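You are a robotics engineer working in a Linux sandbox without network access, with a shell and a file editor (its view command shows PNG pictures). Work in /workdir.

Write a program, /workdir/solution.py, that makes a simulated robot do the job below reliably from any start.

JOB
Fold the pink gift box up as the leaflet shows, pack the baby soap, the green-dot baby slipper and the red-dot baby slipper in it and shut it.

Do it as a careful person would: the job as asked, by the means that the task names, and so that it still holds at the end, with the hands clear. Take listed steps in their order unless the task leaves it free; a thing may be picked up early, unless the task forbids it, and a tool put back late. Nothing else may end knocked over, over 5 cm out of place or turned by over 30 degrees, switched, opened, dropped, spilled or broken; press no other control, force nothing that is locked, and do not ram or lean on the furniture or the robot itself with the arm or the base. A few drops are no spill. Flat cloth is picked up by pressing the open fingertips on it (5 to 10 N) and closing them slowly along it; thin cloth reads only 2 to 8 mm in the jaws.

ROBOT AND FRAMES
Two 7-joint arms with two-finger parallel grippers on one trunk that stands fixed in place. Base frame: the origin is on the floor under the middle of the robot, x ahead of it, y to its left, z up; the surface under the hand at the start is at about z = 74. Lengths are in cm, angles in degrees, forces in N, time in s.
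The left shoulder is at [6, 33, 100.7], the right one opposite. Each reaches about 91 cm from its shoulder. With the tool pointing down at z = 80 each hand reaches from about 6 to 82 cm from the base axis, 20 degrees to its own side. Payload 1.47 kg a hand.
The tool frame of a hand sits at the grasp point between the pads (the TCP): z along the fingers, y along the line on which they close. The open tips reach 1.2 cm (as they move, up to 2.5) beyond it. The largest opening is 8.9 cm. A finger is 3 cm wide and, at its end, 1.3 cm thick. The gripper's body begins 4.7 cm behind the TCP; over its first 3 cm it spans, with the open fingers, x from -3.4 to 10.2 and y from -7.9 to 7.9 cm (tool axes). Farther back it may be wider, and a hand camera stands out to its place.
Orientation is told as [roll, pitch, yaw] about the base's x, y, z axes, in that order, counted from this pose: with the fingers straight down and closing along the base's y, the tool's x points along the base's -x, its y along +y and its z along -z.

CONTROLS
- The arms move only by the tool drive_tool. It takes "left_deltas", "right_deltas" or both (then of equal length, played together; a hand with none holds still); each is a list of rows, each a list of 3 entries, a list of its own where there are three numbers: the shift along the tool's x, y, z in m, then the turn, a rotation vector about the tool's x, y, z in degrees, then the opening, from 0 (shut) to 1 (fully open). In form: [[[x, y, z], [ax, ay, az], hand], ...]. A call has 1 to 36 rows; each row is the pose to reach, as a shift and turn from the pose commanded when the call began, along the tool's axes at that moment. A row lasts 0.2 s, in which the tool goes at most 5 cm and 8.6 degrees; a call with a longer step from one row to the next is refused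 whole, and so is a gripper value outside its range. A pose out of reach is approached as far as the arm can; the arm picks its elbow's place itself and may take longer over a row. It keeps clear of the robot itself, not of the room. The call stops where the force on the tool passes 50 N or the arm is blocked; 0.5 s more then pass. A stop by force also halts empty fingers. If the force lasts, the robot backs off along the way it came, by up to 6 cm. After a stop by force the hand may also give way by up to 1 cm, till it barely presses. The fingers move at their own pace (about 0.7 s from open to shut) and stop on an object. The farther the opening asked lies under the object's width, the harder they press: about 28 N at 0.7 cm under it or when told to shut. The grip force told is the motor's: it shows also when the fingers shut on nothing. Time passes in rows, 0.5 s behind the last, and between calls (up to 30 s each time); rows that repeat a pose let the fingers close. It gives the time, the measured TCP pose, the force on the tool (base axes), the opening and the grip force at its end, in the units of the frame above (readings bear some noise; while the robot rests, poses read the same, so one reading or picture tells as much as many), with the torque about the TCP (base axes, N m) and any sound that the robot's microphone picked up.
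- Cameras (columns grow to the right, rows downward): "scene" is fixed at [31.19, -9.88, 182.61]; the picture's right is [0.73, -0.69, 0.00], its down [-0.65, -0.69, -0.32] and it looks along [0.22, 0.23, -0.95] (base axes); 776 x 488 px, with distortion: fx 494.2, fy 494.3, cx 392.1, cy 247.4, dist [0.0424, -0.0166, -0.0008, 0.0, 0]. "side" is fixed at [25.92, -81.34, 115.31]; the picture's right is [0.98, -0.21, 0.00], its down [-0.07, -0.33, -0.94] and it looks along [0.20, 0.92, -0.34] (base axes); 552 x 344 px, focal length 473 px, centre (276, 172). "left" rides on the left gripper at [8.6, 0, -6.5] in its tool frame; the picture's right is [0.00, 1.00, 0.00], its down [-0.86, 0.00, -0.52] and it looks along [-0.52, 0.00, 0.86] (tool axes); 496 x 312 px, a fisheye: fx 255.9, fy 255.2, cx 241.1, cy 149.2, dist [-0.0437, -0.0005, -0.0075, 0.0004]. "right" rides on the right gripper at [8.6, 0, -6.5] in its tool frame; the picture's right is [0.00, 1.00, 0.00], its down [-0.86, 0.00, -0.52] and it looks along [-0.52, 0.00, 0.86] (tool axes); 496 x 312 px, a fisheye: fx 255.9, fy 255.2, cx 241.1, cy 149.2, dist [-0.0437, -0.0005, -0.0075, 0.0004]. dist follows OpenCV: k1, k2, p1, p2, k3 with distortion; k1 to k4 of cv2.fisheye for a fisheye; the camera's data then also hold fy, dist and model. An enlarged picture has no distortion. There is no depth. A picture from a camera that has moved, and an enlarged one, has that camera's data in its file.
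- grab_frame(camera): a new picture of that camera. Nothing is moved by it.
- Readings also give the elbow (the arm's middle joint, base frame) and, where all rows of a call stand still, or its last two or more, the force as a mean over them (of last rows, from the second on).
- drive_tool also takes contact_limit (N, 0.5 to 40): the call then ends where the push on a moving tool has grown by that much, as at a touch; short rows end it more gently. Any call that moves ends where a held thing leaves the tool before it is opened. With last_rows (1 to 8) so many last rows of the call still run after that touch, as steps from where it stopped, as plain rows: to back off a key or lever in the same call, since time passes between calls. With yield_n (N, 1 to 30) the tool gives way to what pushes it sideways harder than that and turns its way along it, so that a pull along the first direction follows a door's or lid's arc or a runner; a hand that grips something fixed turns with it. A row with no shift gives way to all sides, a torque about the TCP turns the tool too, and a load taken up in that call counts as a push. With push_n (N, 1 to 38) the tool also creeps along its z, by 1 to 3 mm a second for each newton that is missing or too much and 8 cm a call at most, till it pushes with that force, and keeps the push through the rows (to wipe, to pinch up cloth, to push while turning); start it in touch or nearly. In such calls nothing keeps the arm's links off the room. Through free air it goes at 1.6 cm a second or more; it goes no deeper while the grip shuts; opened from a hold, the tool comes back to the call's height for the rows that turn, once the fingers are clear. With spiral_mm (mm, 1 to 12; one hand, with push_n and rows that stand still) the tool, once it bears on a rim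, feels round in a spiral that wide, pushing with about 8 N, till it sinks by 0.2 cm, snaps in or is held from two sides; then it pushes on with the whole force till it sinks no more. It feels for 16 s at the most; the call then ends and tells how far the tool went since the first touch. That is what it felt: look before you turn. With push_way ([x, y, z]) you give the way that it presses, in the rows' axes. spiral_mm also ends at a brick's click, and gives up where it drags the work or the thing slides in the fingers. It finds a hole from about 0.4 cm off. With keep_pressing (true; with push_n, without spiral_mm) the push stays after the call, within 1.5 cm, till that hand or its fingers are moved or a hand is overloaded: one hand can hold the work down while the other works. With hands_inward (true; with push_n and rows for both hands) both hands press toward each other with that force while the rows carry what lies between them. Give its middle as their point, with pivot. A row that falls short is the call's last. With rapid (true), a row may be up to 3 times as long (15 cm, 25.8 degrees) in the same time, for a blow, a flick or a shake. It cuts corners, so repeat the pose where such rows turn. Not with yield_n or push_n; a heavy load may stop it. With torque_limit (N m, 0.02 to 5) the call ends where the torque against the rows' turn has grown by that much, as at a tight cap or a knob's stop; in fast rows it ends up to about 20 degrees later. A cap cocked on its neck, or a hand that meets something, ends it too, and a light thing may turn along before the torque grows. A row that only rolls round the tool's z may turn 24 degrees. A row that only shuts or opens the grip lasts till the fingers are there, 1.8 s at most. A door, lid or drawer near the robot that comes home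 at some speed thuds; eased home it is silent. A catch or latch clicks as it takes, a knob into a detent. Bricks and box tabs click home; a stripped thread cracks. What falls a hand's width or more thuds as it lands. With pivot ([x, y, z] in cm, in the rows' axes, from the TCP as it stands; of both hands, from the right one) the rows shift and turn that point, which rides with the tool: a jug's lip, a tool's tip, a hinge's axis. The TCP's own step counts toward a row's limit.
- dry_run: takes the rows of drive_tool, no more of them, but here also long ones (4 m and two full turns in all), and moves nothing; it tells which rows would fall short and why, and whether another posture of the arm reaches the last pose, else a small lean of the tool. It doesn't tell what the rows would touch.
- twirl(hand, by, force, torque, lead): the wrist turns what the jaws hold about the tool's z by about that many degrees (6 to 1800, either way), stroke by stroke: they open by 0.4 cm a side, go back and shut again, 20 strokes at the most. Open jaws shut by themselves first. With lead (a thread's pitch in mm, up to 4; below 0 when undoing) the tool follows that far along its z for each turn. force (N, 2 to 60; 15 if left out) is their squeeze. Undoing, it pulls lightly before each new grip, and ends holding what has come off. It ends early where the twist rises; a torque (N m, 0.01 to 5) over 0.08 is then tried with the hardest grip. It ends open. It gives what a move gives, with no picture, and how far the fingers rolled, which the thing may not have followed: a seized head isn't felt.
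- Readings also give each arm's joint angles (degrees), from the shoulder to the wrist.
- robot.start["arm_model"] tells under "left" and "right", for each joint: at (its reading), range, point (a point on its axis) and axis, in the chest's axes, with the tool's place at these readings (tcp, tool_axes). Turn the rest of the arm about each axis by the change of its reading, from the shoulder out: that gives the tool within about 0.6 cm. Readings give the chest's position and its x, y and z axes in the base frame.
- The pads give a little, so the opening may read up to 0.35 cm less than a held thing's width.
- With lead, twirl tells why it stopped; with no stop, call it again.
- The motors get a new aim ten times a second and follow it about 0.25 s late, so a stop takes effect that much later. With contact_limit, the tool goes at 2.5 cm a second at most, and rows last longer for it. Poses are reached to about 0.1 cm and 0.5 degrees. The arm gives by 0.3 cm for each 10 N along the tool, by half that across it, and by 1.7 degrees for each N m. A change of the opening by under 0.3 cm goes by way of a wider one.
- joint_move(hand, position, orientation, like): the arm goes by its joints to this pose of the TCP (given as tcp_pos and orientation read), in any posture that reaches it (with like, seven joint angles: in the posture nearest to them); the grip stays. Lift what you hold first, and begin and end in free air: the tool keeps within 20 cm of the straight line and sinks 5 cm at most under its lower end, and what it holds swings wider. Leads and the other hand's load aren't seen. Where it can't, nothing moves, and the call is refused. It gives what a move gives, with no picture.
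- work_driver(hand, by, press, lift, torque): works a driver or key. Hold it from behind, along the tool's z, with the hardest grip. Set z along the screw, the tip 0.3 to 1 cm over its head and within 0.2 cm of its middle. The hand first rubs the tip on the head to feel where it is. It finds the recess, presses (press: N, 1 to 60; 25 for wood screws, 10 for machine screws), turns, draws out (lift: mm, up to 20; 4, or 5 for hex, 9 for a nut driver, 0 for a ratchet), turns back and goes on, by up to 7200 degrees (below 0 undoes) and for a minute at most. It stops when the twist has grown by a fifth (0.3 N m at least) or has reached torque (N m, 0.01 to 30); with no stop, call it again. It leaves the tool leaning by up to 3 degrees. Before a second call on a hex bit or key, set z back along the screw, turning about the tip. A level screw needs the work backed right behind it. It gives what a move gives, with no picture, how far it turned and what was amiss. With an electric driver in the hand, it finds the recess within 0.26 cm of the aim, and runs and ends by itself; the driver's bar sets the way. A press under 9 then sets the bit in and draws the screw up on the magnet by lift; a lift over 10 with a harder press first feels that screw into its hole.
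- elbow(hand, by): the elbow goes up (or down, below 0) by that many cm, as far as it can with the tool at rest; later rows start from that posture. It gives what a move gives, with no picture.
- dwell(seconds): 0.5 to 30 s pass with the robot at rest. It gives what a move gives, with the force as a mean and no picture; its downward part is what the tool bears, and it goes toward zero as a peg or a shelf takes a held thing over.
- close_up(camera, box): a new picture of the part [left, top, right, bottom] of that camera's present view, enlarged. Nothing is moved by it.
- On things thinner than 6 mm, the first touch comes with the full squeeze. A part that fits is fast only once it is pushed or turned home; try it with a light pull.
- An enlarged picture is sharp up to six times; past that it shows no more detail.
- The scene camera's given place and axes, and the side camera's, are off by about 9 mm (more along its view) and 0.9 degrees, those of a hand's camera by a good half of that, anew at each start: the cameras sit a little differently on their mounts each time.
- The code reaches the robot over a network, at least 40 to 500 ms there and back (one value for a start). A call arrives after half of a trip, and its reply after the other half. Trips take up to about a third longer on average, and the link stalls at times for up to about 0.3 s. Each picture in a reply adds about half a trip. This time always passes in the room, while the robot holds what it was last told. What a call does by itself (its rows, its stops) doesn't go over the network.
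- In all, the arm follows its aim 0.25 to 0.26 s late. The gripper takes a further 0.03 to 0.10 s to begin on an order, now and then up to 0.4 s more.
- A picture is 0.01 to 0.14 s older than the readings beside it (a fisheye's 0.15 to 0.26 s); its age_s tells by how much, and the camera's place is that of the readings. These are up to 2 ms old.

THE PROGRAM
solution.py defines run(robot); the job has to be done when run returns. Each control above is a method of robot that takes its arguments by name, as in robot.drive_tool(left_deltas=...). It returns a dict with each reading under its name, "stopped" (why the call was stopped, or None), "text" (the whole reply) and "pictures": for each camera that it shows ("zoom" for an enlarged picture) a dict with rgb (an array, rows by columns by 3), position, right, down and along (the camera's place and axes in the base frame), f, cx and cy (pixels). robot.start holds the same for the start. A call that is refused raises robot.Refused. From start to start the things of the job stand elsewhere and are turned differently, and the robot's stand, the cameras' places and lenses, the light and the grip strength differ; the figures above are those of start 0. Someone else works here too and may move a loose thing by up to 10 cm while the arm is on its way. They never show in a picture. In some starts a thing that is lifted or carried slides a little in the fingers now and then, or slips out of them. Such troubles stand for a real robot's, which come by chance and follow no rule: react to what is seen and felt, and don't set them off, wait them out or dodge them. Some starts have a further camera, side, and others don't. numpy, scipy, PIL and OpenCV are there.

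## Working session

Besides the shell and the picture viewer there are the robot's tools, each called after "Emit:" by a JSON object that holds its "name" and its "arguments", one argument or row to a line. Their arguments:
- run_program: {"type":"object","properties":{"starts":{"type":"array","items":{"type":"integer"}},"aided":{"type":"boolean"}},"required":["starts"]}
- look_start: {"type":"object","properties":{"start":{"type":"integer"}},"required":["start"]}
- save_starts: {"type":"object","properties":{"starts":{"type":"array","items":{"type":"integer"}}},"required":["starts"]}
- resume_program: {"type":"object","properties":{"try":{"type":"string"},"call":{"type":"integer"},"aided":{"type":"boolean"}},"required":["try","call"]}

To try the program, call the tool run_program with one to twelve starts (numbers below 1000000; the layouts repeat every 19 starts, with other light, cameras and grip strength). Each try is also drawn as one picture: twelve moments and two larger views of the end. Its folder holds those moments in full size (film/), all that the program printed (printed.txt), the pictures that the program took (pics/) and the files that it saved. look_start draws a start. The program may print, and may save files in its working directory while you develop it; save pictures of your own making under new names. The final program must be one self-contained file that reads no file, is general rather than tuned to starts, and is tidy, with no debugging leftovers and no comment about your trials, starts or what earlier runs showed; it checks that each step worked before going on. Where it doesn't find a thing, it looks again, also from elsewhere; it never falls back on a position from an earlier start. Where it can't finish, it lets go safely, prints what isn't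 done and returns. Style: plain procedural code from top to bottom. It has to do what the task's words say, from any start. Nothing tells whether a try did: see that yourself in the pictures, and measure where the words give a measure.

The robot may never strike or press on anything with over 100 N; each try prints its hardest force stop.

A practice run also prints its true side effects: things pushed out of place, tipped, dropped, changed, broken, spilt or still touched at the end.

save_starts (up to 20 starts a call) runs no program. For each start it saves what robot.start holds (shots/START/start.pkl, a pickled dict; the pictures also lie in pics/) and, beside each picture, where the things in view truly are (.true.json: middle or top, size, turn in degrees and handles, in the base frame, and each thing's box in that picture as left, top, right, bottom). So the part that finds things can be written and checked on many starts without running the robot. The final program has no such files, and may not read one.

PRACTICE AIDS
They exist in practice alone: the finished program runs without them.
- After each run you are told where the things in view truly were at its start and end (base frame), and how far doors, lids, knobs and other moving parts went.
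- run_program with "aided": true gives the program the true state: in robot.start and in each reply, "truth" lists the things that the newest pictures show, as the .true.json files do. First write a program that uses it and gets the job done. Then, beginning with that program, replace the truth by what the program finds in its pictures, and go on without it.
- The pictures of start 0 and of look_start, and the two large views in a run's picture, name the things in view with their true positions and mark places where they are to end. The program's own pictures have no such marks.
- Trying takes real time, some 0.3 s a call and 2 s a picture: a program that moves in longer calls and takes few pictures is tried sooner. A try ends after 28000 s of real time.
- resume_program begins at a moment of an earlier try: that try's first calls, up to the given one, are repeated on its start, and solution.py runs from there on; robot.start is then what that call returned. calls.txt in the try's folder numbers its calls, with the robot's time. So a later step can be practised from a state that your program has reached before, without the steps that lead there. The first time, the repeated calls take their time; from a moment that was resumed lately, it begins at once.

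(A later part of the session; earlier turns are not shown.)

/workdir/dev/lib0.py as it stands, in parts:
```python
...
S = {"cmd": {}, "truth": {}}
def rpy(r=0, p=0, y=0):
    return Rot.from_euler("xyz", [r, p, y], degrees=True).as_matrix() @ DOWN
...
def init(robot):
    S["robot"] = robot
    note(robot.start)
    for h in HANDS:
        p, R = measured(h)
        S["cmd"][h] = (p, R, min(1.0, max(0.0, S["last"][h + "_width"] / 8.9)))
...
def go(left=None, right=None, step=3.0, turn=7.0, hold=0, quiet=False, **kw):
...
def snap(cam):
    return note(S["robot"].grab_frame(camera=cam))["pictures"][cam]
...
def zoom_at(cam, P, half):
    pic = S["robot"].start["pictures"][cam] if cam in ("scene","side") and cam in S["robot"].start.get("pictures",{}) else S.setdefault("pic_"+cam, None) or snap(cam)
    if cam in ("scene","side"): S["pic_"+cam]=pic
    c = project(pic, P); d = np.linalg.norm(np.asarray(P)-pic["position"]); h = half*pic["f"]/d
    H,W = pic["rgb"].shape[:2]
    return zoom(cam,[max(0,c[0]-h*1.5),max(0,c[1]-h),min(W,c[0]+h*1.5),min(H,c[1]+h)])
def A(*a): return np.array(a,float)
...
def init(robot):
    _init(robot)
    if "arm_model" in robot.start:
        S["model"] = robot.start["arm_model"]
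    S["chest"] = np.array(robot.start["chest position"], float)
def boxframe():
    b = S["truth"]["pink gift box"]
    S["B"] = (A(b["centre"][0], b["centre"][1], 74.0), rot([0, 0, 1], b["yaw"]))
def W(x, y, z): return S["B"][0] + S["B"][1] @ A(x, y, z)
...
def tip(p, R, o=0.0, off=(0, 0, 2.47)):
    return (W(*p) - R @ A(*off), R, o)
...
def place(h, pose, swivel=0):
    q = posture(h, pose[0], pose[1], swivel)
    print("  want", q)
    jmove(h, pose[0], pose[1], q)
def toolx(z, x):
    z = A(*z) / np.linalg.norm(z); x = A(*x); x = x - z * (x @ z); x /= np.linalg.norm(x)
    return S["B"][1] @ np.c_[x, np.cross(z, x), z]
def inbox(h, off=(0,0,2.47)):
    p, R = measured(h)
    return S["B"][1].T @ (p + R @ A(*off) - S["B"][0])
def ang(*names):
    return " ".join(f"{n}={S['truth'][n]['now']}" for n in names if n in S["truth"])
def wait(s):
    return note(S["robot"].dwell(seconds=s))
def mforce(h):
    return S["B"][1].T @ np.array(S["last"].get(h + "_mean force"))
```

Emit:
{"name": "run_program", "arguments": {
  "starts": [2],
  "aided": true
}}

```text
start 2: the program ran to its end; ended at 29 s after 16 calls; force stops 0; side effects: gift is still touched; picture: runs/011_start2/film.png
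truly, at the start (base frame, cm): pink gift box middle [53.6, 5.8, 74.1], turned -99.0 degrees; baby soap middle [64.2, 40.0, 75.2], turned -30.0 degrees; pink gift box inside top [54.0, 5.7, 74.3], turned -99.0 degrees; green-dot baby slipper middle [51.3, 41.8, 75.6], turned -12.0 degrees; red-dot baby slipper middle [59.0, -25.1, 75.6], turned -81.0 degrees; pink gift box left inner wall middle [56.9, 26.1, 74.1], turned to 0.0 degrees (shut 90.0, open 0.0); pink gift box right front ear middle [42.5, -5.8, 74.1], turned to -0.0 degrees (shut 90.0, open 0.0); pink gift box left wall top middle [56.4, 22.8, 74.1], turned to 0.0 degrees (shut 90.0, open 0.0); pink gift box right outer wall middle [51.3, -8.0, 74.1], turned to 0.0 degrees (shut 90.0, open 0.0); pink gift box right wall top middle [50.8, -11.3, 74.1], turned to 0.0 degrees (shut 90.0, open 0.0); pink gift box left front ear middle [46.8, 20.3, 74.1], turned to -0.0 degrees (shut 90.0, open 0.0); pink gift box right inner wall middle [50.2, -14.6, 74.1], turned to 0.0 degrees (shut 90.0, open 0.0); pink gift box left outer wall middle [55.8, 19.5, 74.1], turned to 0.0 degrees (shut 90.0, open 0.0); pink gift box front wall middle [44.5, 7.2, 74.1], turned to 0.0 degrees (shut 90.0, open 0.0); pink gift box right back ear middle [60.4, -8.8, 74.1], turned to 0.0 degrees (shut 90.0, open 0.0); pink gift box left back ear middle [64.7, 17.4, 74.1], turned to 0.0 degrees (shut 90.0, open 0.0)
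truly, at the end (base frame, cm): pink gift box middle [53.8, 5.0, 74.1], turned -99.0 degrees; baby soap middle [64.2, 40.0, 75.2], turned -30.0 degrees; pink gift box inside top [54.2, 4.9, 74.3], turned -99.0 degrees; green-dot baby slipper middle [51.3, 41.8, 75.6], turned -12.0 degrees; red-dot baby slipper middle [59.0, -25.1, 75.6], turned -81.0 degrees; pink gift box front wall middle [44.7, 6.4, 74.1], turned to 0.0 degrees (shut 90.0, open 0.0); pink gift box back wall middle [62.9, 3.6, 74.1], turned to 0.0 degrees (shut 90.0, open 0.0); pink gift box right front ear middle [42.8, -6.7, 74.2], turned to 0.0 degrees (shut 90.0, open 0.0); pink gift box left outer wall middle [55.9, 18.7, 74.2], turned to 0.2 degrees (shut 90.0, open 0.0); pink gift box right outer wall middle [51.7, -8.7, 74.1], turned to 0.0 degrees (shut 90.0, open 0.0); pink gift box left front ear middle [46.8, 19.4, 74.2], turned to 0.0 degrees (shut 90.0, open 0.0); pink gift box left back ear middle [64.7, 16.7, 74.2], turned to 0.0 degrees (shut 90.0, open 0.0); pink gift box left wall top middle [56.4, 22.1, 74.2], turned to -0.0 degrees (shut 90.0, open 0.0); pink gift box right back ear middle [60.7, -9.5, 74.2], turned to 0.0 degrees (shut 90.0, open 0.0); pink gift box right wall top middle [51.1, -12.1, 74.2], turned to -0.0 degrees (shut 90.0, open 0.0); pink gift box lid middle [71.8, 2.2, 74.1], turned to -0.0 degrees (shut 90.0, open 0.0)
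truly, parts that move: pink gift box left inner wall turns from 90 (shut) to 0 (open) degrees: 0 at the start, 0 to 0 on the way, 0 at the end; pink gift box right front ear turns from 90 (shut) to 0 (open) degrees: -0 at the start, -0 to -0 on the way, 0 at the end; pink gift box left wall top turns from 90 (shut) to 0 (open) degrees: 0 at the start, 0 to 0 on the way, -0 at the end; pink gift box right outer wall turns from 90 (shut) to 0 (open) degrees: 0 at the start, 0 to 0 on the way, 0 at the end; pink gift box right wall top turns from 90 (shut) to 0 (open) degrees: 0 at the start, 0 to 0 on the way, -0 at the end; pink gift box left front ear turns from 90 (shut) to 0 (open) degrees: -0 at the start, -0 to -0 on the way, 0 at the end; pink gift box right inner wall turns from 90 (shut) to 0 (open) degrees: 0 at the start, 0 to 0 on the way, 0 at the end; pink gift box left outer wall turns from 90 (shut) to 0 (open) degrees: 0 at the start, 0 to 0.2 on the way, 0.2 at the end
  want [ 12.74  26.07   2.41 102.31  40.98  69.5  -19.7 ]
  t=4.2 jmove left err=[ 0.01 -0.01 -0.05] q=[12.8, 26.3, 2.3, 102.1, 41.0, 69.8, -19.7] stop=None
  want [ 50.14   8.72  -0.   120.61   0.    50.69  59.14]
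  t=9.0 jmove right err=[ 0.03 -0.   -0.06] q=[49.2, 8.9, 1.0, 120.5, -0.2, 50.7, 59.3] stop=None
  t=13.1 left p=[52.65  5.85 76.65] err=[-0.1  -0.59 -0.53] ang=0.9 F=[ 0.   6.7 18.3] w=0.01 stop=None
  t=15.5 right p=[39.57  3.99 76.43] err=[-0.47  0.09  0.06] ang=0.2 F=[-7.3  0.3  3.1] w=0.0 stop=None
[  3.99 -13.58  -0.04] [ 1.31 -7.14  2.93]
3 [  4.07 -13.45   0.23] [-0.19 -4.57 -0.6 ] [-5.7   0.74 18.45]
6 [  4.1  -13.45   0.35] [ 1.26 -4.82 -1.17] [-5.91  0.96 18.68]
9 [  4.11 -13.4    0.69] [ 0.94 -4.65 -1.68] [-5.93  0.95 18.33]
12 [  4.13 -13.35   1.  ] [ 0.98 -5.05 -1.91] [-5.38  1.72 18.04]
16 [  4.   -12.86   1.71] [ 0.37 -0.07 -0.41] [-5.12  1.22 18.27]
20 [  4.   -12.75   2.11] [-0.21  0.12  0.12] [-4.79  1.59 18.41]
25 [  4.04 -12.62   2.52] [ 0.03  0.15 -0.05] [-4.91  1.51 18.02]
30 [  4.   -12.42   3.05] [ 0.1  -0.13  0.19] [-5.11  1.31 18.07]
35 [  3.93 -12.12   3.52] [0.22 0.12 0.09] [-4.76  1.38 18.41]
40 [  3.99 -11.85   3.92] [ 0.17  0.4  -0.1 ] [-4.56  1.39 18.3 ]
40 front wall=0.0
```

```bash
cd /workdir/dev; cat >> lib0.py <<'EOF'
def reach(w):
    return 1.25 + 5.5 * (np.sqrt(1 - (w / 11.15 - 0.1487) ** 2) - 0.7644)
def pad(p, R, w, side, out=0.0, dx=0.0):
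    """pose that puts the tip of one pad (side = +1: the finger on the tool's +y) at p"""
    return (W(*p) - R @ A(dx, side * (w / 2 + out), reach(w)), R, w / 8.9)
def st(h):
    L = S["last"]
    return f"F={mforce(h)} w={L[h+'_width']} g={L[h+'_gripper_force']} T={S['B'][1].T@np.array(L[h+'_ft_torque'])}"
EOF
cat > e1.py <<'EOF'
def run(robot):
    t0=time.time()
    init(robot); boxframe()
    def R(a):
        a=np.radians(a); return toolx((0,-np.sin(a),-np.cos(a)),(-1,0,0))
    side=1 if (S['B'][1].T@R(0))[1,1]>0 else -1
    X=4; yA=-5.3
    place('left',(A(50,28,100),rpy(0,0,120),0))
    place('right',pad((X,yA,10),R(0),7.6,side))
    go(right=pad((X,yA,1),R(-1),7.6,side),hold=4); print(st('right'))
    go(right=pad((X,yA,-0.15),R(-1),7.6,side),step=0.4,hold=2); print(st('right'))
    go(right=pad((X,yA,-0.15),R(-1),6.5,side),hold=3); print(st('right'))
    zoom_at('side',W(4,-6,3),10)
    for a in (4,8,12,16,20,25,30,35,40,45):
        go(right=pad((X,yA+0.6,-0.15),R(a),6.5,side,0.6),turn=3,hold=2,quiet=True); print(a,st('right'))
        if a in (12,20,30,45): zoom_at('side',W(4,-6,3),10); print(ang('front wall'))
    go(right=pad((X,yA+0.6,-0.15),R(45),8.9,side,0.6),turn=3,hold=4,quiet=True); print(a,st('right'))
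    zoom_at('side',W(4,-6,3),10); print(ang('front wall'))
    wait(5); zoom_at('side',W(4,-6,3),10); print(ang('front wall'))
    print(time.time()-t0)
EOF
cat lib0.py e1.py > ../solution.py
```

```text
(no output)
```

Emit:
{"name": "run_program", "arguments": {
  "starts": [2],
  "aided": true
}}

```text
start 2: the program ran to its end; ended at 35 s after 24 calls; force stops 0; side effects: gift is still touched; picture: runs/012_start2/film.png
truly, at the start (base frame, cm): pink gift box middle [53.6, 5.8, 74.1], turned -99.0 degrees; baby soap middle [64.2, 40.0, 75.2], turned -30.0 degrees; pink gift box inside top [54.0, 5.7, 74.3], turned -99.0 degrees; green-dot baby slipper middle [51.3, 41.8, 75.6], turned -12.0 degrees; red-dot baby slipper middle [59.0, -25.1, 75.6], turned -81.0 degrees; pink gift box left inner wall middle [56.9, 26.1, 74.1], turned to 0.0 degrees (shut 90.0, open 0.0); pink gift box right front ear middle [42.5, -5.8, 74.1], turned to -0.0 degrees (shut 90.0, open 0.0); pink gift box left wall top middle [56.4, 22.8, 74.1], turned to 0.0 degrees (shut 90.0, open 0.0); pink gift box right outer wall middle [51.3, -8.0, 74.1], turned to 0.0 degrees (shut 90.0, open 0.0); pink gift box right wall top middle [50.8, -11.3, 74.1], turned to 0.0 degrees (shut 90.0, open 0.0); pink gift box left front ear middle [46.8, 20.3, 74.1], turned to -0.0 degrees (shut 90.0, open 0.0); pink gift box right inner wall middle [50.2, -14.6, 74.1], turned to 0.0 degrees (shut 90.0, open 0.0); pink gift box left outer wall middle [55.8, 19.5, 74.1], turned to 0.0 degrees (shut 90.0, open 0.0); pink gift box front wall middle [44.5, 7.2, 74.1], turned to 0.0 degrees (shut 90.0, open 0.0); pink gift box right back ear middle [60.4, -8.8, 74.1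], turned to 0.0 degrees (shut 90.0, open 0.0); pink gift box left back ear middle [64.7, 17.4, 74.1], turned to 0.0 degrees (shut 90.0, open 0.0)
truly, at the end (base frame, cm): pink gift box middle [54.3, 5.8, 74.1], turned -99.0 degrees; baby soap middle [64.2, 40.0, 75.2], turned -30.0 degrees; pink gift box inside top [54.7, 5.7, 74.3], turned -99.0 degrees; green-dot baby slipper middle [51.3, 41.8, 75.6], turned -12.0 degrees; red-dot baby slipper middle [59.0, -25.1, 75.6], turned -81.0 degrees; pink gift box front wall middle [45.2, 7.2, 74.2], turned to 0.4 degrees (shut 90.0, open 0.0); pink gift box right front ear middle [43.2, -5.9, 74.2], turned to 0.0 degrees (shut 90.0, open 0.0); pink gift box right outer wall middle [52.1, -8.0, 74.2], turned to 0.1 degrees (shut 90.0, open 0.0); pink gift box right wall top middle [51.6, -11.3, 74.2], turned to -0.0 degrees (shut 90.0, open 0.0); pink gift box left front ear middle [47.4, 20.3, 74.2], turned to 0.0 degrees (shut 90.0, open 0.0); pink gift box back wall middle [63.4, 4.3, 74.2], turned to -0.0 degrees (shut 90.0, open 0.0); pink gift box right inner wall middle [51.0, -14.6, 74.2], turned to -0.0 degrees (shut 90.0, open 0.0); pink gift box right back ear middle [61.2, -8.7, 74.2], turned to 0.0 degrees (shut 90.0, open 0.0); pink gift box left outer wall middle [56.5, 19.5, 74.2], turned to 0.0 degrees (shut 90.0, open 0.0); pink gift box left wall top middle [57.0, 22.8, 74.2], turned to 0.0 degrees (shut 90.0, open 0.0); pink gift box left back ear middle [65.3, 17.4, 74.2], turned to 0.0 degrees (shut 90.0, open 0.0)
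truly, parts that move: pink gift box left inner wall turns from 90 (shut) to 0 (open) degrees: 0 at the start, 0 to 0 on the way, 0 at the end; pink gift box right front ear turns from 90 (shut) to 0 (open) degrees: -0 at the start, -0 to -0 on the way, 0 at the end; pink gift box left wall top turns from 90 (shut) to 0 (open) degrees: 0 at the start, 0 to 0 on the way, 0 at the end; pink gift box right outer wall turns from 90 (shut) to 0 (open) degrees: 0 at the start, 0 to 0.1 on the way, 0.1 at the end; pink gift box right wall top turns from 90 (shut) to 0 (open) degrees: 0 at the start, 0 to 0 on the way, -0 at the end; pink gift box left front ear turns from 90 (shut) to 0 (open) degrees: -0 at the start, -0 to -0 on the way, 0 at the end; pink gift box right inner wall turns from 90 (shut) to 0 (open) degrees: 0 at the start, 0 to 0 on the way, -0 at the end; pink gift box left outer wall turns from 90 (shut) to 0 (open) degrees: 0 at the start, 0 to 0 on the way, 0 at the end
  want [  6.52  -6.24  -0.   118.33  -0.    67.9  -53.48]
  t=5.0 jmove left err=[-0.05  0.04  0.01] q=[2.6, -6.5, 3.7, 118.6, 0.3, 67.7, -53.7] stop=None
  want [ 43.66  17.82   0.   113.14   0.    49.05 -37.34]
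  t=8.0 jmove right err=[-0.01  0.03  0.  ] q=[42.7, 18.0, 1.1, 112.7, -0.4, 49.5, -37.0] stop=None
  t=10.1 right p=[43.84  3.32 76.49] err=[-0.12  0.04 -0.14] ang=0.3 F=[-0.1 -0.7 -0.3] w=7.59 stop=None
F=[-0.03  0.01 -0.32] w=7.59 g=0.1 T=[-0.01 -0.01  0.03]
  t=11.7 right p=[44.14  3.25 75.76] err=[ 0.18 -0.03  0.28] ang=0.4 F=[ 0. -2.  7.] w=7.7 stop=None
F=[1.99 0.26 6.49] w=7.7 g=2.1 T=[ 0.06 -0.09  0.04]
  t=13.3 right p=[44.61  3.35 76.16] err=[0.11 0.16 0.37] ang=0.6 F=[-1.1 -0.5  2.1] w=6.55 stop=stopped in row 4 (right hand): the held thing left the tool; the commanded pose is now the measured one
F=[ 0.11 -2.15  7.51] w=6.55 g=0.1 T=[ 0.1  -0.05 -0.04]
4 F=[-0.48  0.23  5.09] w=6.62 g=1.0 T=[ 0.17 -0.01  0.07]
8 F=[0.76 0.2  4.97] w=6.62 g=1.2 T=[ 0.18 -0.04  0.01]
12 F=[-1.06  0.78  4.83] w=6.62 g=1.3 T=[0.17 0.04 0.04]
front wall=0.4
16 F=[-0.54  0.88  4.58] w=6.62 g=1.1 T=[0.19 0.04 0.02]
20 F=[-0.72  1.44  4.6 ] w=6.62 g=1.6 T=[0.21 0.03 0.02]
front wall=0.4
25 F=[-0.73  1.1   3.92] w=6.61 g=1.0 T=[ 0.15 -0.01  0.03]
30 F=[0.11 1.72 3.95] w=6.62 g=0.8 T=[0.15 0.   0.  ]
front wall=0.4
35 F=[-0.    0.79  2.97] w=6.59 g=0.7 T=[ 0.03  0.   -0.02]
40 F=[-0.1   0.66  2.51] w=6.66 g=0.1 T=[ 0.09 -0.01  0.03]
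45 F=[0.69 0.34 2.58] w=6.62 g=0.1 T=[ 0.04 -0.04  0.  ]
front wall=0.4
45 F=[0.23 1.22 2.49] w=8.98 g=0.9 T=[ 0.1  -0.01 -0.01]
front wall=0.4
front wall=0.4
29.6173415184021
```

```bash
cd /workdir/dev; cat > e1.py <<'EOF'
def run(robot):
    t0=time.time()
    init(robot); boxframe()
    def R(a):
        a=np.radians(a); return toolx((0,np.sin(a),-np.cos(a)),(1,0,0))
    side=-1 if (S['B'][1].T@R(0))[1,1]>0 else 1
    X=4.5; w=8.0
    RL=toolx((0.8,-0.3,-1),(0,1,0))
    H=(-0.5,-1.5,1.3)
    place('left',tip((0,-1.5,12),RL)); place('right',pad((X,-14,8),R(10),w,side))
    go(left=tip(H,RL), right=pad((X,-14,1),R(10),w,side),quiet=True)
    r=go(left=tip(H,RL),hold=10,push_n=22,keep_pressing=True)
    ok=False
    for lean0,lean1,pre in ((10,35,0.5),(0,30,0.6),(0,30,0.9)):
        snap('side'); boxframe()
        z0=0.6*np.sin(np.radians(lean0))-0.15
        go(right=[pad((X,-13.2,1.5),R(lean0),w,side),pad((X,-13.2,z0),R(lean0),w,side),pad((X,-12.2+pre,z0),R(lean0),w,side)],step=0.6,hold=2); print(st('right'))
        for a in (3,6,9,12,16,20,25,30,35,40):
            t=np.radians(a); lean=lean0+(lean1-lean0)*min(1,a/20)
            go(right=pad((X,-6.15-(6.06-pre-a/50)*np.cos(t),(6.06-a/50)*np.sin(t)-0.1),R(lean),w,side),step=0.3,turn=2,hold=2,quiet=True); print(a,st('right'))
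        zoom_at('side',W(4,-6,3),10); print(40,ang('front wall'))
        if S['truth']['front wall']['now']>20: ok=True; break
    if not ok: return
    go(right=pad((X,-14,2),R(20),w,side),quiet=True)
    snap('side'); print(' free',ang('front wall'))
    wait(3); snap('side'); print(' 3 s',ang('front wall'))
    go(right=pad((X,-15,2),R(20),0,side),hold=4,quiet=True)
    print(time.time()-t0)
EOF
cat lib0.py e1.py > ../solution.py
```

```text
(no output)
```

Emit:
{"name": "run_program", "arguments": {
  "starts": [2],
  "aided": true
}}

```text
start 2: the program ran to its end; ended at 69 s after 43 calls; force stops 0; side effects: gift is still touched; picture: runs/013_start2/film.png
truly, at the start (base frame, cm): pink gift box middle [53.6, 5.8, 74.1], turned -99.0 degrees; baby soap middle [64.2, 40.0, 75.2], turned -30.0 degrees; pink gift box inside top [54.0, 5.7, 74.3], turned -99.0 degrees; green-dot baby slipper middle [51.3, 41.8, 75.6], turned -12.0 degrees; red-dot baby slipper middle [59.0, -25.1, 75.6], turned -81.0 degrees; pink gift box left inner wall middle [56.9, 26.1, 74.1], turned to 0.0 degrees (shut 90.0, open 0.0); pink gift box right front ear middle [42.5, -5.8, 74.1], turned to -0.0 degrees (shut 90.0, open 0.0); pink gift box left wall top middle [56.4, 22.8, 74.1], turned to 0.0 degrees (shut 90.0, open 0.0); pink gift box right outer wall middle [51.3, -8.0, 74.1], turned to 0.0 degrees (shut 90.0, open 0.0); pink gift box right wall top middle [50.8, -11.3, 74.1], turned to 0.0 degrees (shut 90.0, open 0.0); pink gift box left front ear middle [46.8, 20.3, 74.1], turned to -0.0 degrees (shut 90.0, open 0.0); pink gift box right inner wall middle [50.2, -14.6, 74.1], turned to 0.0 degrees (shut 90.0, open 0.0); pink gift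 box left outer wall middle [55.8, 19.5, 74.1], turned to 0.0 degrees (shut 90.0, open 0.0); pink gift box front wall middle [44.5, 7.2, 74.1], turned to 0.0 degrees (shut 90.0, open 0.0); pink gift box right back ear middle [60.4, -8.8, 74.1], turned to 0.0 degrees (shut 90.0, open 0.0); pink gift box left back ear middle [64.7, 17.4, 74.1], turned to 0.0 degrees (shut 90.0, open 0.0)
truly, at the end (base frame, cm): pink gift box middle [54.1, 4.8, 74.1], turned -98.0 degrees; baby soap middle [64.2, 40.0, 75.2], turned -30.0 degrees; pink gift box inside top [54.5, 4.8, 74.3], turned -98.0 degrees; green-dot baby slipper middle [51.3, 41.8, 75.6], turned -12.0 degrees; red-dot baby slipper middle [59.0, -25.1, 75.6], turned -81.0 degrees; pink gift box front wall middle [45.0, 6.1, 74.1], turned to 0.0 degrees (shut 90.0, open 0.0); pink gift box back wall middle [63.2, 3.6, 74.1], turned to 0.0 degrees (shut 90.0, open 0.0); pink gift box right front ear middle [43.2, -7.0, 74.2], turned to 0.1 degrees (shut 90.0, open 0.0); pink gift box left outer wall middle [56.0, 18.6, 74.2], turned to 0.7 degrees (shut 90.0, open 0.0); pink gift box right outer wall middle [52.1, -8.9, 74.2], turned to 0.1 degrees (shut 90.0, open 0.0); pink gift box left front ear middle [46.9, 19.2, 74.2], turned to 0.0 degrees (shut 90.0, open 0.0); pink gift box left back ear middle [64.9, 16.7, 74.2], turned to 0.0 degrees (shut 90.0, open 0.0); pink gift box left wall top middle [56.5, 22.0, 74.2], turned to -0.1 degrees (shut 90.0, open 0.0); pink gift box right wall top middle [51.6, -12.3, 74.2], turned to -0.0 degrees (shut 90.0, open 0.0); pink gift box right back ear middle [61.2, -9.5, 74.2], turned to 0.1 degrees (shut 90.0, open 0.0); pink gift box right inner wall middle [51.2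, -15.6, 74.2], turned to -0.0 degrees (shut 90.0, open 0.0)
truly, parts that move: pink gift box left inner wall turns from 90 (shut) to 0 (open) degrees: 0 at the start, 0 to 0 on the way, -0 at the end; pink gift box right front ear turns from 90 (shut) to 0 (open) degrees: -0 at the start, -0 to 0.1 on the way, 0.1 at the end; pink gift box left wall top turns from 90 (shut) to 0 (open) degrees: 0 at the start, -0.1 to 0 on the way, -0.1 at the end; pink gift box right outer wall turns from 90 (shut) to 0 (open) degrees: 0 at the start, 0 to 0.1 on the way, 0.1 at the end; pink gift box right wall top turns from 90 (shut) to 0 (open) degrees: 0 at the start, 0 to 0 on the way, -0 at the end; pink gift box left front ear turns from 90 (shut) to 0 (open) degrees: -0 at the start, -0 to -0 on the way, 0 at the end; pink gift box right inner wall turns from 90 (shut) to 0 (open) degrees: 0 at the start, 0 to 0 on the way, -0 at the end; pink gift box left outer wall turns from 90 (shut) to 0 (open) degrees: 0 at the start, 0 to 0.7 on the way, 0.7 at the end
g=0.0 T=[0.03 0.02 0.  ]
30 F=[ 0.15  0.07 -0.27] w=8.0 g=0.1 T=[-0.01 -0.01 -0.01]
35 F=[-0.34  0.19 -0.24] w=8.0 g=0.1 T=[ 0.01 -0.04  0.  ]
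40 F=[ 0.05 -0.17 -0.15] w=8.0 g=0.1 T=[-0.    0.01  0.03]
40 front wall=0.0
  t=35.8 right p=[44.92  1.94 75.51] err=[-0.57  0.1   0.09] ang=0.6 F=[-8.2 -0.6  6.5] w=8.29 stop=None
F=[ 1.67 -8.74  6.14] w=8.29 g=6.5 T=[-0.1  -0.02 -0.07]
  t=36.9 right p=[44.98  1.85 75.72] err=[-0.43 -0.01 -0.37] ang=3.1 F=[-0.5 -0.8  2.1] w=8.18 stop=stopped in row 3 (right hand): the held thing left the tool; the commanded pose is now the measured one
3 F=[ 1.67 -8.74  6.14] w=8.18 g=2.2 T=[ 0.1   0.02 -0.04]
  t=38.7 right p=[44.86  1.99 76.49] err=[-0.48  0.12 -0.21] ang=0.5 F=[-6.4 -2.1  0.9] w=8.11 stop=None
6 F=[ 1.96 -6.42  0.13] w=8.11 g=4.1 T=[-0.12 -0.01  0.07]
  t=40.2 right p=[44.81  1.97 77.02] err=[-0.44  0.09 -0.26] ang=0.8 F=[-6.1 -0.7 -0.9] w=8.11 stop=None
9 F=[ 2.02 -6.14 -1.16] w=8.11 g=3.2 T=[-0.05 -0.05  0.08]
  t=41.8 right p=[44.74  1.99 77.55] err=[-0.42  0.09 -0.29] ang=0.5 F=[-8.2 -1.7 -0.4] w=8.15 stop=None
12 F=[ 3.22 -7.25 -0.74] w=8.15 g=4.2 T=[-0.16 -0.06  0.14]
16 F=[-0.23  0.27  0.07] w=7.92 g=0.1 T=[-0.03 -0.    0.01]
20 F=[ 0.04  0.15 -0.43] w=7.92 g=0.0 T=[-0.02  0.03  0.  ]
25 F=[-0.06 -0.15  0.48] w=7.92 g=0.1 T=[ 0.01  0.02 -0.01]
30 F=[ 0.48  0.04 -0.29] w=7.92 g=0.0 T=[0.05 0.01 0.02]
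35 F=[-0.21 -0.35 -0.35] w=7.92 g=0.1 T=[-0.01 -0.01 -0.01]
40 F=[ 0.02  0.24 -0.17] w=7.92 g=0.1 T=[ 0.01 -0.02 -0.05]
40 front wall=0.0
  t=54.3 right p=[45.36  1.66 75.46] err=[-0.68  0.2   0.04] ang=1.0 F=[-13.6  -2.3   6.9] w=8.31 stop=None
F=[  2.92 -12.25   6.71] w=8.31 g=8.2 T=[-0.16 -0.    0.02]
  t=55.5 right p=[45.33  1.64 75.73] err=[-0.64  0.17 -0.36] ang=3.3 F=[-1.8 -0.2  1.9] w=8.17 stop=stopped in row 3 (right hand): the held thing left the tool; the commanded pose is now the measured one
3 F=[  2.92 -12.25   6.71] w=8.17 g=1.7 T=[ 0.09 -0.04 -0.05]
6 F=[-0.13  0.23  0.21] w=7.93 g=0.1 T=[ 0.03  0.01 -0.03]
9 F=[ 0.38 -0.14  0.  ] w=7.93 g=0.2 T=[-0.04 -0.01  0.02]
12 F=[-0.35 -0.02  0.2 ] w=7.93 g=0.1 T=[-0.03  0.01  0.01]
16 F=[-0.16 -0.09 -0.19] w=7.93 g=0.0 T=[-0.01 -0.01  0.01]
20 F=[-0.07  0.04 -0.01] w=7.93 g=0.2 T=[-0.    0.02 -0.04]
25 F=[ 0.26 -0.   -0.24] w=7.93 g=0.0 T=[ 0.   -0.02  0.04]
30 F=[-0.01  0.15  0.49] w=7.93 g=0.0 T=[-0.01  0.01  0.  ]
35 F=[ 0.12 -0.39  0.37] w=7.93 g=0.0 T=[-0.03  0.01  0.  ]
40 F=[0.1  0.07 0.03] w=7.93 g=0.0 T=[ 0.01 -0.02  0.  ]
40 front wall=0.0
```

```bash
cd /workdir/dev; cat > e1.py <<'EOF'
def run(robot):
    t0=time.time()
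    init(robot); boxframe()
    RL=toolx((0.7,-0.3,-1),(0,1,0))
    RR=toolx((-0.0,0,-1),(0,1,0))
    RT=toolx((-0.5,0,-1),(0,1,0))
    place('left',tip((1,-1.5,12),RL)); place('right',tip((4,-16,12),RR))
    go(left=tip((1,-1.5,1.3),RL), right=tip((4,-16,1),RR),quiet=True)
    go(left=tip((1,-1.5,-0.6),RL),step=0.5,hold=3); print(st('left'))
    y=-13.75
    L=6.06; h=y+L   # finger centre when the wall stands upright
    def at(a,pre=0.0,x=8):
        a=np.radians(a)
        if a<=np.pi/2: return tip((x,h-(L-pre)*np.cos(a),max(-0.1,min((L-pre)*np.sin(a)-0.1,4.0))),RR if x<5 else RT)
        return tip((x,h-4.3*np.cos(a),4.3*np.sin(a)),RT)
    for pre in (0.7,1.0,1.3):
        snap('side'); boxframe()
        go(right=[tip((4,-14.5,2),RR),tip((4,-14.5,-0.1),RR),at(0,pre,4)],step=0.7,hold=2); print(inbox('right'),st('right'),st('left'))
        go(right=[at(a,pre,4) for a in range(4,41,4)],hold=2,quiet=True); print(inbox('right'),st('right'),st('left'))
        zoom_at('side',W(4,-6,3),10); print(40,ang('front wall'))
        if S['truth']['front wall']['now']>20: break
    else: return
    boxframe()
    go(right=[at(a,0.2,4) for a in (45,50,55,60)],quiet=True)
    go(right=tip((4,-14,0.5),RR),quiet=True)
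    snap('side'); print(' free',ang('front wall'))
    go(left=tip((1,-1.5,3),RL),quiet=True)
    go(left=tip((-6,1,1.3),RL),quiet=True)
    go(left=tip((-6,1,-0.6),RL),step=0.5,hold=3); print(st('left'))
    go(right=tip((8,-14,0.7),RT),quiet=True)
    for top in (70,90,110,130,150,165):
        go(right=[at(a) for a in [15]+list(range(20,top+1,10))],quiet=True,hold=3)
        F=mforce('right')
        zoom_at('side',W(4,-6,3),10); print('held',top,ang('front wall'),F)
        if top>90: go(right=at(90),quiet=True)
        go(right=tip((8,-14,1.0),RT),quiet=True)
        snap('side'); print(' free',ang('front wall'))
        wait(3); snap('side'); print(' 3 s',ang('front wall'))
    wait(30); snap('side'); print(' 35 s',ang('front wall'))
    print(time.time()-t0)
EOF
cat lib0.py e1.py > ../solution.py
```

```text
(no output)
```

Emit:
{"name": "run_program", "arguments": {
  "starts": [2],
  "aided": true
}}

```text
start 2: the program ran to its end; ended at 29 s after 16 calls; force stops 1, the hardest at 50 N; side effects: gift is still touched; picture: runs/014_start2/film.png
truly, at the start (base frame, cm): pink gift box middle [53.6, 5.8, 74.1], turned -99.0 degrees; baby soap middle [64.2, 40.0, 75.2], turned -30.0 degrees; pink gift box inside top [54.0, 5.7, 74.3], turned -99.0 degrees; green-dot baby slipper middle [51.3, 41.8, 75.6], turned -12.0 degrees; red-dot baby slipper middle [59.0, -25.1, 75.6], turned -81.0 degrees; pink gift box left inner wall middle [56.9, 26.1, 74.1], turned to 0.0 degrees (shut 90.0, open 0.0); pink gift box right front ear middle [42.5, -5.8, 74.1], turned to -0.0 degrees (shut 90.0, open 0.0); pink gift box left wall top middle [56.4, 22.8, 74.1], turned to 0.0 degrees (shut 90.0, open 0.0); pink gift box right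 outer wall middle [51.3, -8.0, 74.1], turned to 0.0 degrees (shut 90.0, open 0.0); pink gift box right wall top middle [50.8, -11.3, 74.1], turned to 0.0 degrees (shut 90.0, open 0.0); pink gift box left front ear middle [46.8, 20.3, 74.1], turned to -0.0 degrees (shut 90.0, open 0.0); pink gift box right inner wall middle [50.2, -14.6, 74.1], turned to 0.0 degrees (shut 90.0, open 0.0); pink gift box left outer wall middle [55.8, 19.5, 74.1], turned to 0.0 degrees (shut 90.0, open 0.0); pink gift box front wall middle [44.5, 7.2, 74.1], turned to 0.0 degrees (shut 90.0, open 0.0); pink gift box right back ear middle [60.4, -8.8, 74.1], turned to 0.0 degrees (shut 90.0, open 0.0); pink gift box left back ear middle [64.7, 17.4, 74.1], turned to 0.0 degrees (shut 90.0, open 0.0)
truly, at the end (base frame, cm): pink gift box middle [56.1, 5.4, 74.1], turned -95.0 degrees; baby soap middle [64.2, 40.0, 75.2], turned -30.0 degrees; pink gift box inside top [56.5, 5.4, 74.3], turned -95.0 degrees; green-dot baby slipper middle [51.3, 41.8, 75.6], turned -12.0 degrees; red-dot baby slipper middle [59.0, -25.1, 75.6], turned -81.0 degrees; pink gift box front wall middle [47.0, 6.2, 74.2], turned to 1.2 degrees (shut 90.0, open 0.0); pink gift box right front ear middle [45.9, -7.0, 74.2], turned to 0.1 degrees (shut 90.0, open 0.0); pink gift box back wall middle [65.3, 4.6, 74.2], turned to 0.0 degrees (shut 90.0, open 0.0); pink gift box left outer wall middle [57.3, 19.3, 74.2], turned to 0.7 degrees (shut 90.0, open 0.0); pink gift box left front ear middle [48.2, 19.4, 74.3], turned to 0.9 degrees (shut 90.0, open 0.0); pink gift box right outer wall middle [54.9, -8.4, 74.2], turned to 0.1 degrees (shut 90.0, open 0.0); pink gift box left wall top middle [57.6, 22.6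, 74.2], turned to -0.1 degrees (shut 90.0, open 0.0); pink gift box left back ear middle [66.3, 17.8, 74.2], turned to 0.0 degrees (shut 90.0, open 0.0); pink gift box right back ear middle [64.0, -8.6, 74.2], turned to 0.1 degrees (shut 90.0, open 0.0); pink gift box right wall top middle [54.6, -11.8, 74.2], turned to -0.0 degrees (shut 90.0, open 0.0); pink gift box left inner wall middle [57.9, 26.0, 74.3], turned to -0.0 degrees (shut 90.0, open 0.0)
truly, parts that move: pink gift box left inner wall turns from 90 (shut) to 0 (open) degrees: 0 at the start, 0 to 0 on the way, -0 at the end; pink gift box right front ear turns from 90 (shut) to 0 (open) degrees: -0 at the start, -0 to 0.1 on the way, 0.1 at the end; pink gift box left wall top turns from 90 (shut) to 0 (open) degrees: 0 at the start, -0.1 to 0 on the way, -0.1 at the end; pink gift box right outer wall turns from 90 (shut) to 0 (open) degrees: 0 at the start, 0 to 0.5 on the way, 0.1 at the end; pink gift box right wall top turns from 90 (shut) to 0 (open) degrees: 0 at the start, 0 to 0 on the way, -0 at the end; pink gift box left front ear turns from 90 (shut) to 0 (open) degrees: -0 at the start, -0 to 0.9 on the way, 0.9 at the end; pink gift box right inner wall turns from 90 (shut) to 0 (open) degrees: 0 at the start, 0 to 0 on the way, 0 at the end; pink gift box left outer wall turns from 90 (shut) to 0 (open) degrees: 0 at the start, 0 to 0.7 on the way, 0.7 at the end
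  want [ 14.16  25.98   2.25 101.18  37.43  69.32 -15.9 ]
  t=4.4 jmove left err=[ 0.02  0.05 -0.04] q=[13.9, 26.0, 2.5, 101.2, 37.3, 69.2, -15.8] stop=None
  want [ 50.14   8.72  -0.   120.61   0.    50.69  59.14]
  t=9.2 jmove right err=[ 0.05 -0.03 -0.03] q=[49.2, 8.8, 0.8, 120.5, 0.2, 50.8, 58.8] stop=None
  t=12.7 left p=[52.94  6.28 76.67] err=[ 0.18 -0.03  1.3 ] ang=0.7 F=[-8.6  5.3 26.1] w=0.01 stop=None
F=[ -4.43 -10.11  26.65] w=0.01 g=16.9 T=[ 0.   -0.07  0.  ]
  t=15.6 right p=[39.9   3.74 76.44] err=[-0.38  0.05  0.07] ang=0.5 F=[-7.5 -1.4  5.6] w=0.0 stop=None
[  4.02 -13.46  -0.03] F=[ 2.04 -7.44  4.54] w=0.0 g=14.8 T=[-0.12 -0.01 -0.06] F=[-2.62 -4.97 23.36] w=0.01 g=17.2 T=[ 0.1  -0.08 -0.02]
[  4.02 -11.86   3.39] F=[-0.16  0.19 -0.04] w=0.0 g=15.8 T=[-0.01 -0.   -0.03] F=[-1.76 -3.2  23.  ] w=0.01 g=17.1 T=[ 0.17 -0.13  0.04]
40 front wall=0.4
  t=21.6 right p=[40.17  3.65 76.47] err=[-0.81  0.11  0.1 ] ang=0.8 F=[-11.4  -0.7   6.9] w=0.0 stop=None
[  4.04 -13.59   0.  ] F=[  2.43 -11.26   6.77] w=0.0 g=15.2 T=[-0.17 -0.04 -0.03] F=[-1.12 -0.34 21.01] w=0.01 g=17.0 T=[ 0.23 -0.12  0.01]
[  4.05 -11.55   3.13] F=[-0.24  0.1  -0.13] w=0.0 g=15.9 T=[ 0.03 -0.02  0.02] F=[-1.36  1.55 20.77] w=0.01 g=17.0 T=[ 0.25 -0.06  0.  ]
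40 front wall=0.0
  t=27.7 right p=[40.84  3.49 76.45] err=[-0.97  0.22  0.08] ang=1.1 F=[-15.   -0.3   7.6] w=0.0 stop=None
[  3.93 -13.48  -0.02] F=[  3.39 -14.91   7.91] w=0.0 g=15.0 T=[-0.21 -0.04 -0.03] F=[-1.55  3.66 19.84] w=0.01 g=17.6 T=[ 0.32 -0.12  0.05]
  t=28.8 right p=[41.79  3.16 76.46] err=[-1.13  0.04 -2.97] ang=0.6 F=[ 0.3 -1.   0.1] w=0.0 stop=stopped in row 3 (left hand): the force on the tool passed its limit at 50 N (the readings are from after the stop); the commanded pose is now the measured one
[  4.14 -12.47  -0.01] F=[  3.39 -14.91   7.91] w=0.0 g=15.2 T=[-0.04 -0.01  0.  ] F=[-1.55  3.66 19.84] w=0.01 g=0.1 T=[ 0.01 -0.03  0.  ]
40 front wall=1.2
```

```bash
cd /workdir/dev; cat > e1.py <<'EOF'
def run(robot):
    t0=time.time()
    init(robot); boxframe()
    RL=toolx((0.5,0,-1),(0,1,0))
    RR=toolx((0,0,-1),(1,0,0))
    Y=-8.8
    place('left',tip((-3,Y,12),RL)); place('right',tip((19,Y,12),RR))
    go(left=tip((-3,Y,1.3),RL), right=tip((19,Y,1),RR),quiet=True)
    go(left=tip((-3,Y,-0.3),RL),step=0.5,hold=3); print(st('left'))
    L=5.5; h=10.5+1.55
    def at(a,pre=0.0):
        a=np.radians(a)
        if a<=np.pi/2: return tip((h+(L-pre)*np.cos(a),Y,max(-0.1,min((L-pre)*np.sin(a)-0.1,4.0))),RR)
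        return tip((h+4.3*np.cos(a),Y,4.3*np.sin(a)),RR)
    for pre in (0.4,0.6):
        snap('side'); boxframe()
        go(right=[tip((18.5,Y,2),RR),tip((18.5,Y,-0.1),RR),at(0,pre)],step=0.7,hold=2); print(inbox('right'),st('right'),st('left'))
        for top in (12,24,40):
            go(right=[at(a,pre) for a in range(top-8,top+1,4)],hold=2,quiet=True); print(inbox('right'),st('right'),st('left'))
        zoom_at('side',W(12,-9,3),10); print(40,ang('right front ear'))
        if S['truth']['right front ear']['now']>20: break
    else: return
    for top in (60,90,110,130,150,165):
        go(right=[at(a,0.2) for a in list(range(40,top+1,5))],quiet=True,hold=3)
        F=mforce('right')
        zoom_at('side',W(12,-9,3),10); print('held',top,ang('right front ear'),F)
        if top>90: go(right=at(90),quiet=True)
        go(right=tip((18.5,Y,1.0),RR),quiet=True)
        snap('side'); print(' free',ang('right front ear'))
        wait(3); snap('side'); print(' 3 s',ang('right front ear'))
    wait(30); snap('side'); print(' 35 s',ang('right front ear'))
    print(time.time()-t0)
EOF
cat lib0.py e1.py > ../solution.py
```

```text
(no output)
```

Emit:
{"name": "run_program", "arguments": {
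  "starts": [2],
  "aided": true
}}

```text
start 2: the program ran to its end; ended at 114 s after 52 calls; force stops 0; side effects: gift front is still touched; picture: runs/015_start2/film.png
truly, at the start (base frame, cm): pink gift box middle [53.6, 5.8, 74.1], turned -99.0 degrees; baby soap middle [64.2, 40.0, 75.2], turned -30.0 degrees; pink gift box inside top [54.0, 5.7, 74.3], turned -99.0 degrees; green-dot baby slipper middle [51.3, 41.8, 75.6], turned -12.0 degrees; red-dot baby slipper middle [59.0, -25.1, 75.6], turned -81.0 degrees; pink gift box left inner wall middle [56.9, 26.1, 74.1], turned to 0.0 degrees (shut 90.0, open 0.0); pink gift box right front ear middle [42.5, -5.8, 74.1], turned to -0.0 degrees (shut 90.0, open 0.0); pink gift box left wall top middle [56.4, 22.8, 74.1], turned to 0.0 degrees (shut 90.0, open 0.0); pink gift box right outer wall middle [51.3, -8.0, 74.1], turned to 0.0 degrees (shut 90.0, open 0.0); pink gift box right wall top middle [50.8, -11.3, 74.1], turned to 0.0 degrees (shut 90.0, open 0.0); pink gift box left front ear middle [46.8, 20.3, 74.1], turned to -0.0 degrees (shut 90.0, open 0.0); pink gift box right inner wall middle [50.2, -14.6, 74.1], turned to 0.0 degrees (shut 90.0, open 0.0); pink gift box left outer wall middle [55.8, 19.5, 74.1], turned to 0.0 degrees (shut 90.0, open 0.0); pink gift box front wall middle [44.5, 7.2, 74.1], turned to 0.0 degrees (shut 90.0, open 0.0); pink gift box right back ear middle [60.4, -8.8, 74.1], turned to 0.0 degrees (shut 90.0, open 0.0); pink gift box left back ear middle [64.7, 17.4, 74.1], turned to 0.0 degrees (shut 90.0, open 0.0)
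truly, at the end (base frame, cm): pink gift box middle [53.8, 5.8, 74.2], turned -100.0 degrees; baby soap middle [64.2, 40.0, 75.2], turned -30.0 degrees; pink gift box inside top [54.1, 5.8, 74.3], turned -100.0 degrees; green-dot baby slipper middle [51.3, 41.8, 75.6], turned -12.0 degrees; red-dot baby slipper middle [59.0, -25.1, 75.6], turned -81.0 degrees; pink gift box front wall middle [44.7, 7.3, 74.1], turned to 0.0 degrees (shut 90.0, open 0.0); pink gift box right front ear middle [43.1, -3.0, 76.9], turned to 89.6 degrees (shut 90.0, open 0.0); pink gift box right wall top middle [50.9, -11.2, 74.2], turned to -0.0 degrees (shut 90.0, open 0.0); pink gift box right inner wall middle [50.3, -14.5, 74.2], turned to -0.0 degrees (shut 90.0, open 0.0); pink gift box left front ear middle [47.0, 20.4, 74.2], turned to 0.0 degrees (shut 90.0, open 0.0); pink gift box right outer wall middle [51.4, -7.9, 74.2], turned to 0.0 degrees (shut 90.0, open 0.0); pink gift box left outer wall middle [56.1, 19.5, 74.2], turned to 0.0 degrees (shut 90.0, open 0.0); pink gift box left wall top middle [56.6, 22.9, 74.2], turned to -0.0 degrees (shut 90.0, open 0.0); pink gift box back wall middle [62.8, 4.3, 74.2], turned to -0.0 degrees (shut 90.0, open 0.0); pink gift box right back ear middle [60.5, -8.7, 74.2], turned to -0.0 degrees (shut 90.0, open 0.0); pink gift box left inner wall middle [57.2, 26.2, 74.2], turned to -0.0 degrees (shut 90.0, open 0.0)
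truly, parts that move: pink gift box left inner wall turns from 90 (shut) to 0 (open) degrees: 0 at the start, 0 to 0 on the way, -0 at the end; pink gift box right front ear turns from 90 (shut) to 0 (open) degrees: -0 at the start, -0 to 167.9 on the way, 89.6 at the end; pink gift box left wall top turns from 90 (shut) to 0 (open) degrees: 0 at the start, 0 to 0 on the way, -0 at the end; pink gift box right outer wall turns from 90 (shut) to 0 (open) degrees: 0 at the start, 0 to 0 on the way, 0 at the end; pink gift box right wall top turns from 90 (shut) to 0 (open) degrees: 0 at the start, 0 to 0 on the way, -0 at the end; pink gift box left front ear turns from 90 (shut) to 0 (open) degrees: -0 at the start, -0 to -0 on the way, 0 at the end; pink gift box right inner wall turns from 90 (shut) to 0 (open) degrees: 0 at the start, 0 to 0 on the way, -0 at the end; pink gift box left outer wall turns from 90 (shut) to 0 (open) degrees: 0 at the start, 0 to 0 on the way, 0 at the end
  want [ 18.86   1.37   0.15 133.39  37.19  46.77 -16.31]
  t=4.5 jmove left err=[-0.   -0.   -0.04] q=[-5.8, 1.5, 24.9, 133.6, 36.5, 46.3, -16.1] stop=None
  want [ 30.77  -3.31   0.   135.2    0.    48.12 129.77]
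  t=10.6 jmove right err=[-0.03  0.02 -0.01] q=[22.2, -3.4, 8.6, 135.2, 0.5, 48.1, 129.3] stop=None
  t=13.9 left p=[45.65 11.23 76.63] err=[ 0.1  -0.    0.72] ang=0.4 F=[-5.2  2.2 17.1] w=0.01 stop=None
F=[-1.34 -5.96 17.39] w=0.01 g=16.8 T=[-0.16 -0.01  0.02]
  t=16.4 right p=[ 42.17 -10.33  76.43] err=[-0.06 -0.47  0.06] ang=0.5 F=[-1.5 -8.5  5.9] w=0.0 stop=None
[17.63 -8.79 -0.04] F=[ 8.99 -0.78  5.97] w=0.0 g=14.6 T=[ 0.02 -0.12  0.03] F=[-1.73 -5.51 17.03] w=0.01 g=17.4 T=[-0.18 -0.01 -0.03]
[17.48 -8.79  0.74] F=[8.37 0.84 0.37] w=0.0 g=15.0 T=[ 0.02 -0.2  -0.02] F=[-2.6  -4.81 16.93] w=0.01 g=17.3 T=[-0.14 -0.01 -0.09]
  t=19.6 right p=[42.25 -9.92 78.23] err=[-0.04 -0.49 -0.21] ang=0.7 F=[-1.7 -9.2  1.2] w=0.0 stop=None
[17.22 -8.78  1.76] F=[ 8.88 -0.23  1.65] w=0.0 g=14.9 T=[ 0.02 -0.16  0.04] F=[-2.99 -4.88 16.46] w=0.01 g=17.0 T=[-0.15  0.02 -0.05]
[16.07 -8.8   3.18] F=[ 6.49 -0.26  3.69] w=0.0 g=14.8 T=[ 0.   -0.03  0.02] F=[-3.54 -3.96 16.43] w=0.01 g=17.8 T=[-0.11  0.05 -0.05]
40 right front ear=42.4
held 60 right front ear=59.3 [1.37 0.51 0.37]
 free right front ear=27.9
 3 s right front ear=27.9
held 90 right front ear=88.3 [ 0.59  0.   -0.03]
 free right front ear=43.6
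 3 s right front ear=43.6
held 110 right front ear=107.2 [0.64 0.26 0.75]
 free right front ear=54.7
 3 s right front ear=54.7
held 130 right front ear=129.4 [ 0.41 -0.06  0.16]
 free right front ear=67.1
 3 s right front ear=67.1
held 150 right front ear=151.8 [0.49 0.12 0.37]
 free right front ear=79.1
 3 s right front ear=79.1
held 165 right front ear=167.8 [0.22 0.06 0.77]
 free right front ear=89.6
 3 s right front ear=89.6
 35 s right front ear=89.6
106.62179613113403
```

```bash
cd /workdir/dev; for gl in osmesa egl; do MUJOCO_GL=$gl python3 -c "
import mujoco
m=mujoco.MjModel.from_xml_string('<mujoco><worldbody><geom size=\"1\"/></worldbody></mujoco>'); d=mujoco.MjData(m)
r=mujoco.Renderer(m,64,64); r.update_scene(d); print('$gl ok', r.render().shape)" 2>&1 | tail -1; done
cat > e1.py <<'EOF'
def run(robot):
    t0=time.time()
    init(robot); boxframe()
    RL=toolx((0.7,0,-1),(1,0,0))
    RR=toolx((0,0,-1),(0,1,0))
    X=2
    place('left',tip((-6,2,12),RL)); place('right',tip((X,32.5,12),RR))
    go(left=tip((-6,2,2),RL), right=tip((X,32.5,1),RR),quiet=True)
    go(left=tip((-6,2,0.1),RL),step=0.5,hold=3); print(st('left'))
    L=23.5; h=6.15+1.55
    def at(a,pre=0.0):
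        a=np.radians(a)
        return tip((X,h+(L-pre)*np.cos(a),(L-pre)*np.sin(a)-0.1),RR)
    N=('back wall','lid','tuck flap')
    pre=0.35
    go(right=[tip((X,32.5,-0.1),RR),at(0,pre)],step=0.7,hold=2); print(inbox('right'),st('right'),st('left'))
    for top in (4,8,12,18,24,32,40,50,60):
        go(right=[at(a,pre) for a in (top-3,top-2,top-1,top)],hold=8,quiet=True); print(top,inbox('right'),st('right'))
        zoom_at('side',W(0,15,8),16); print(ang(*N))
        if top>5 and S['truth']['lid']['now']+S['truth']['back wall']['now']<3: return
    go(right=at(60,-3),quiet=True); snap('side'); print(ang(*N))
    print(time.time()-t0)
EOF
cat lib0.py e1.py > ../solution.py
```

```text
AttributeError: 'NoneType' object has no attribute 'glGetError'
AttributeError: 'NoneType' object has no attribute 'eglQueryString'
```

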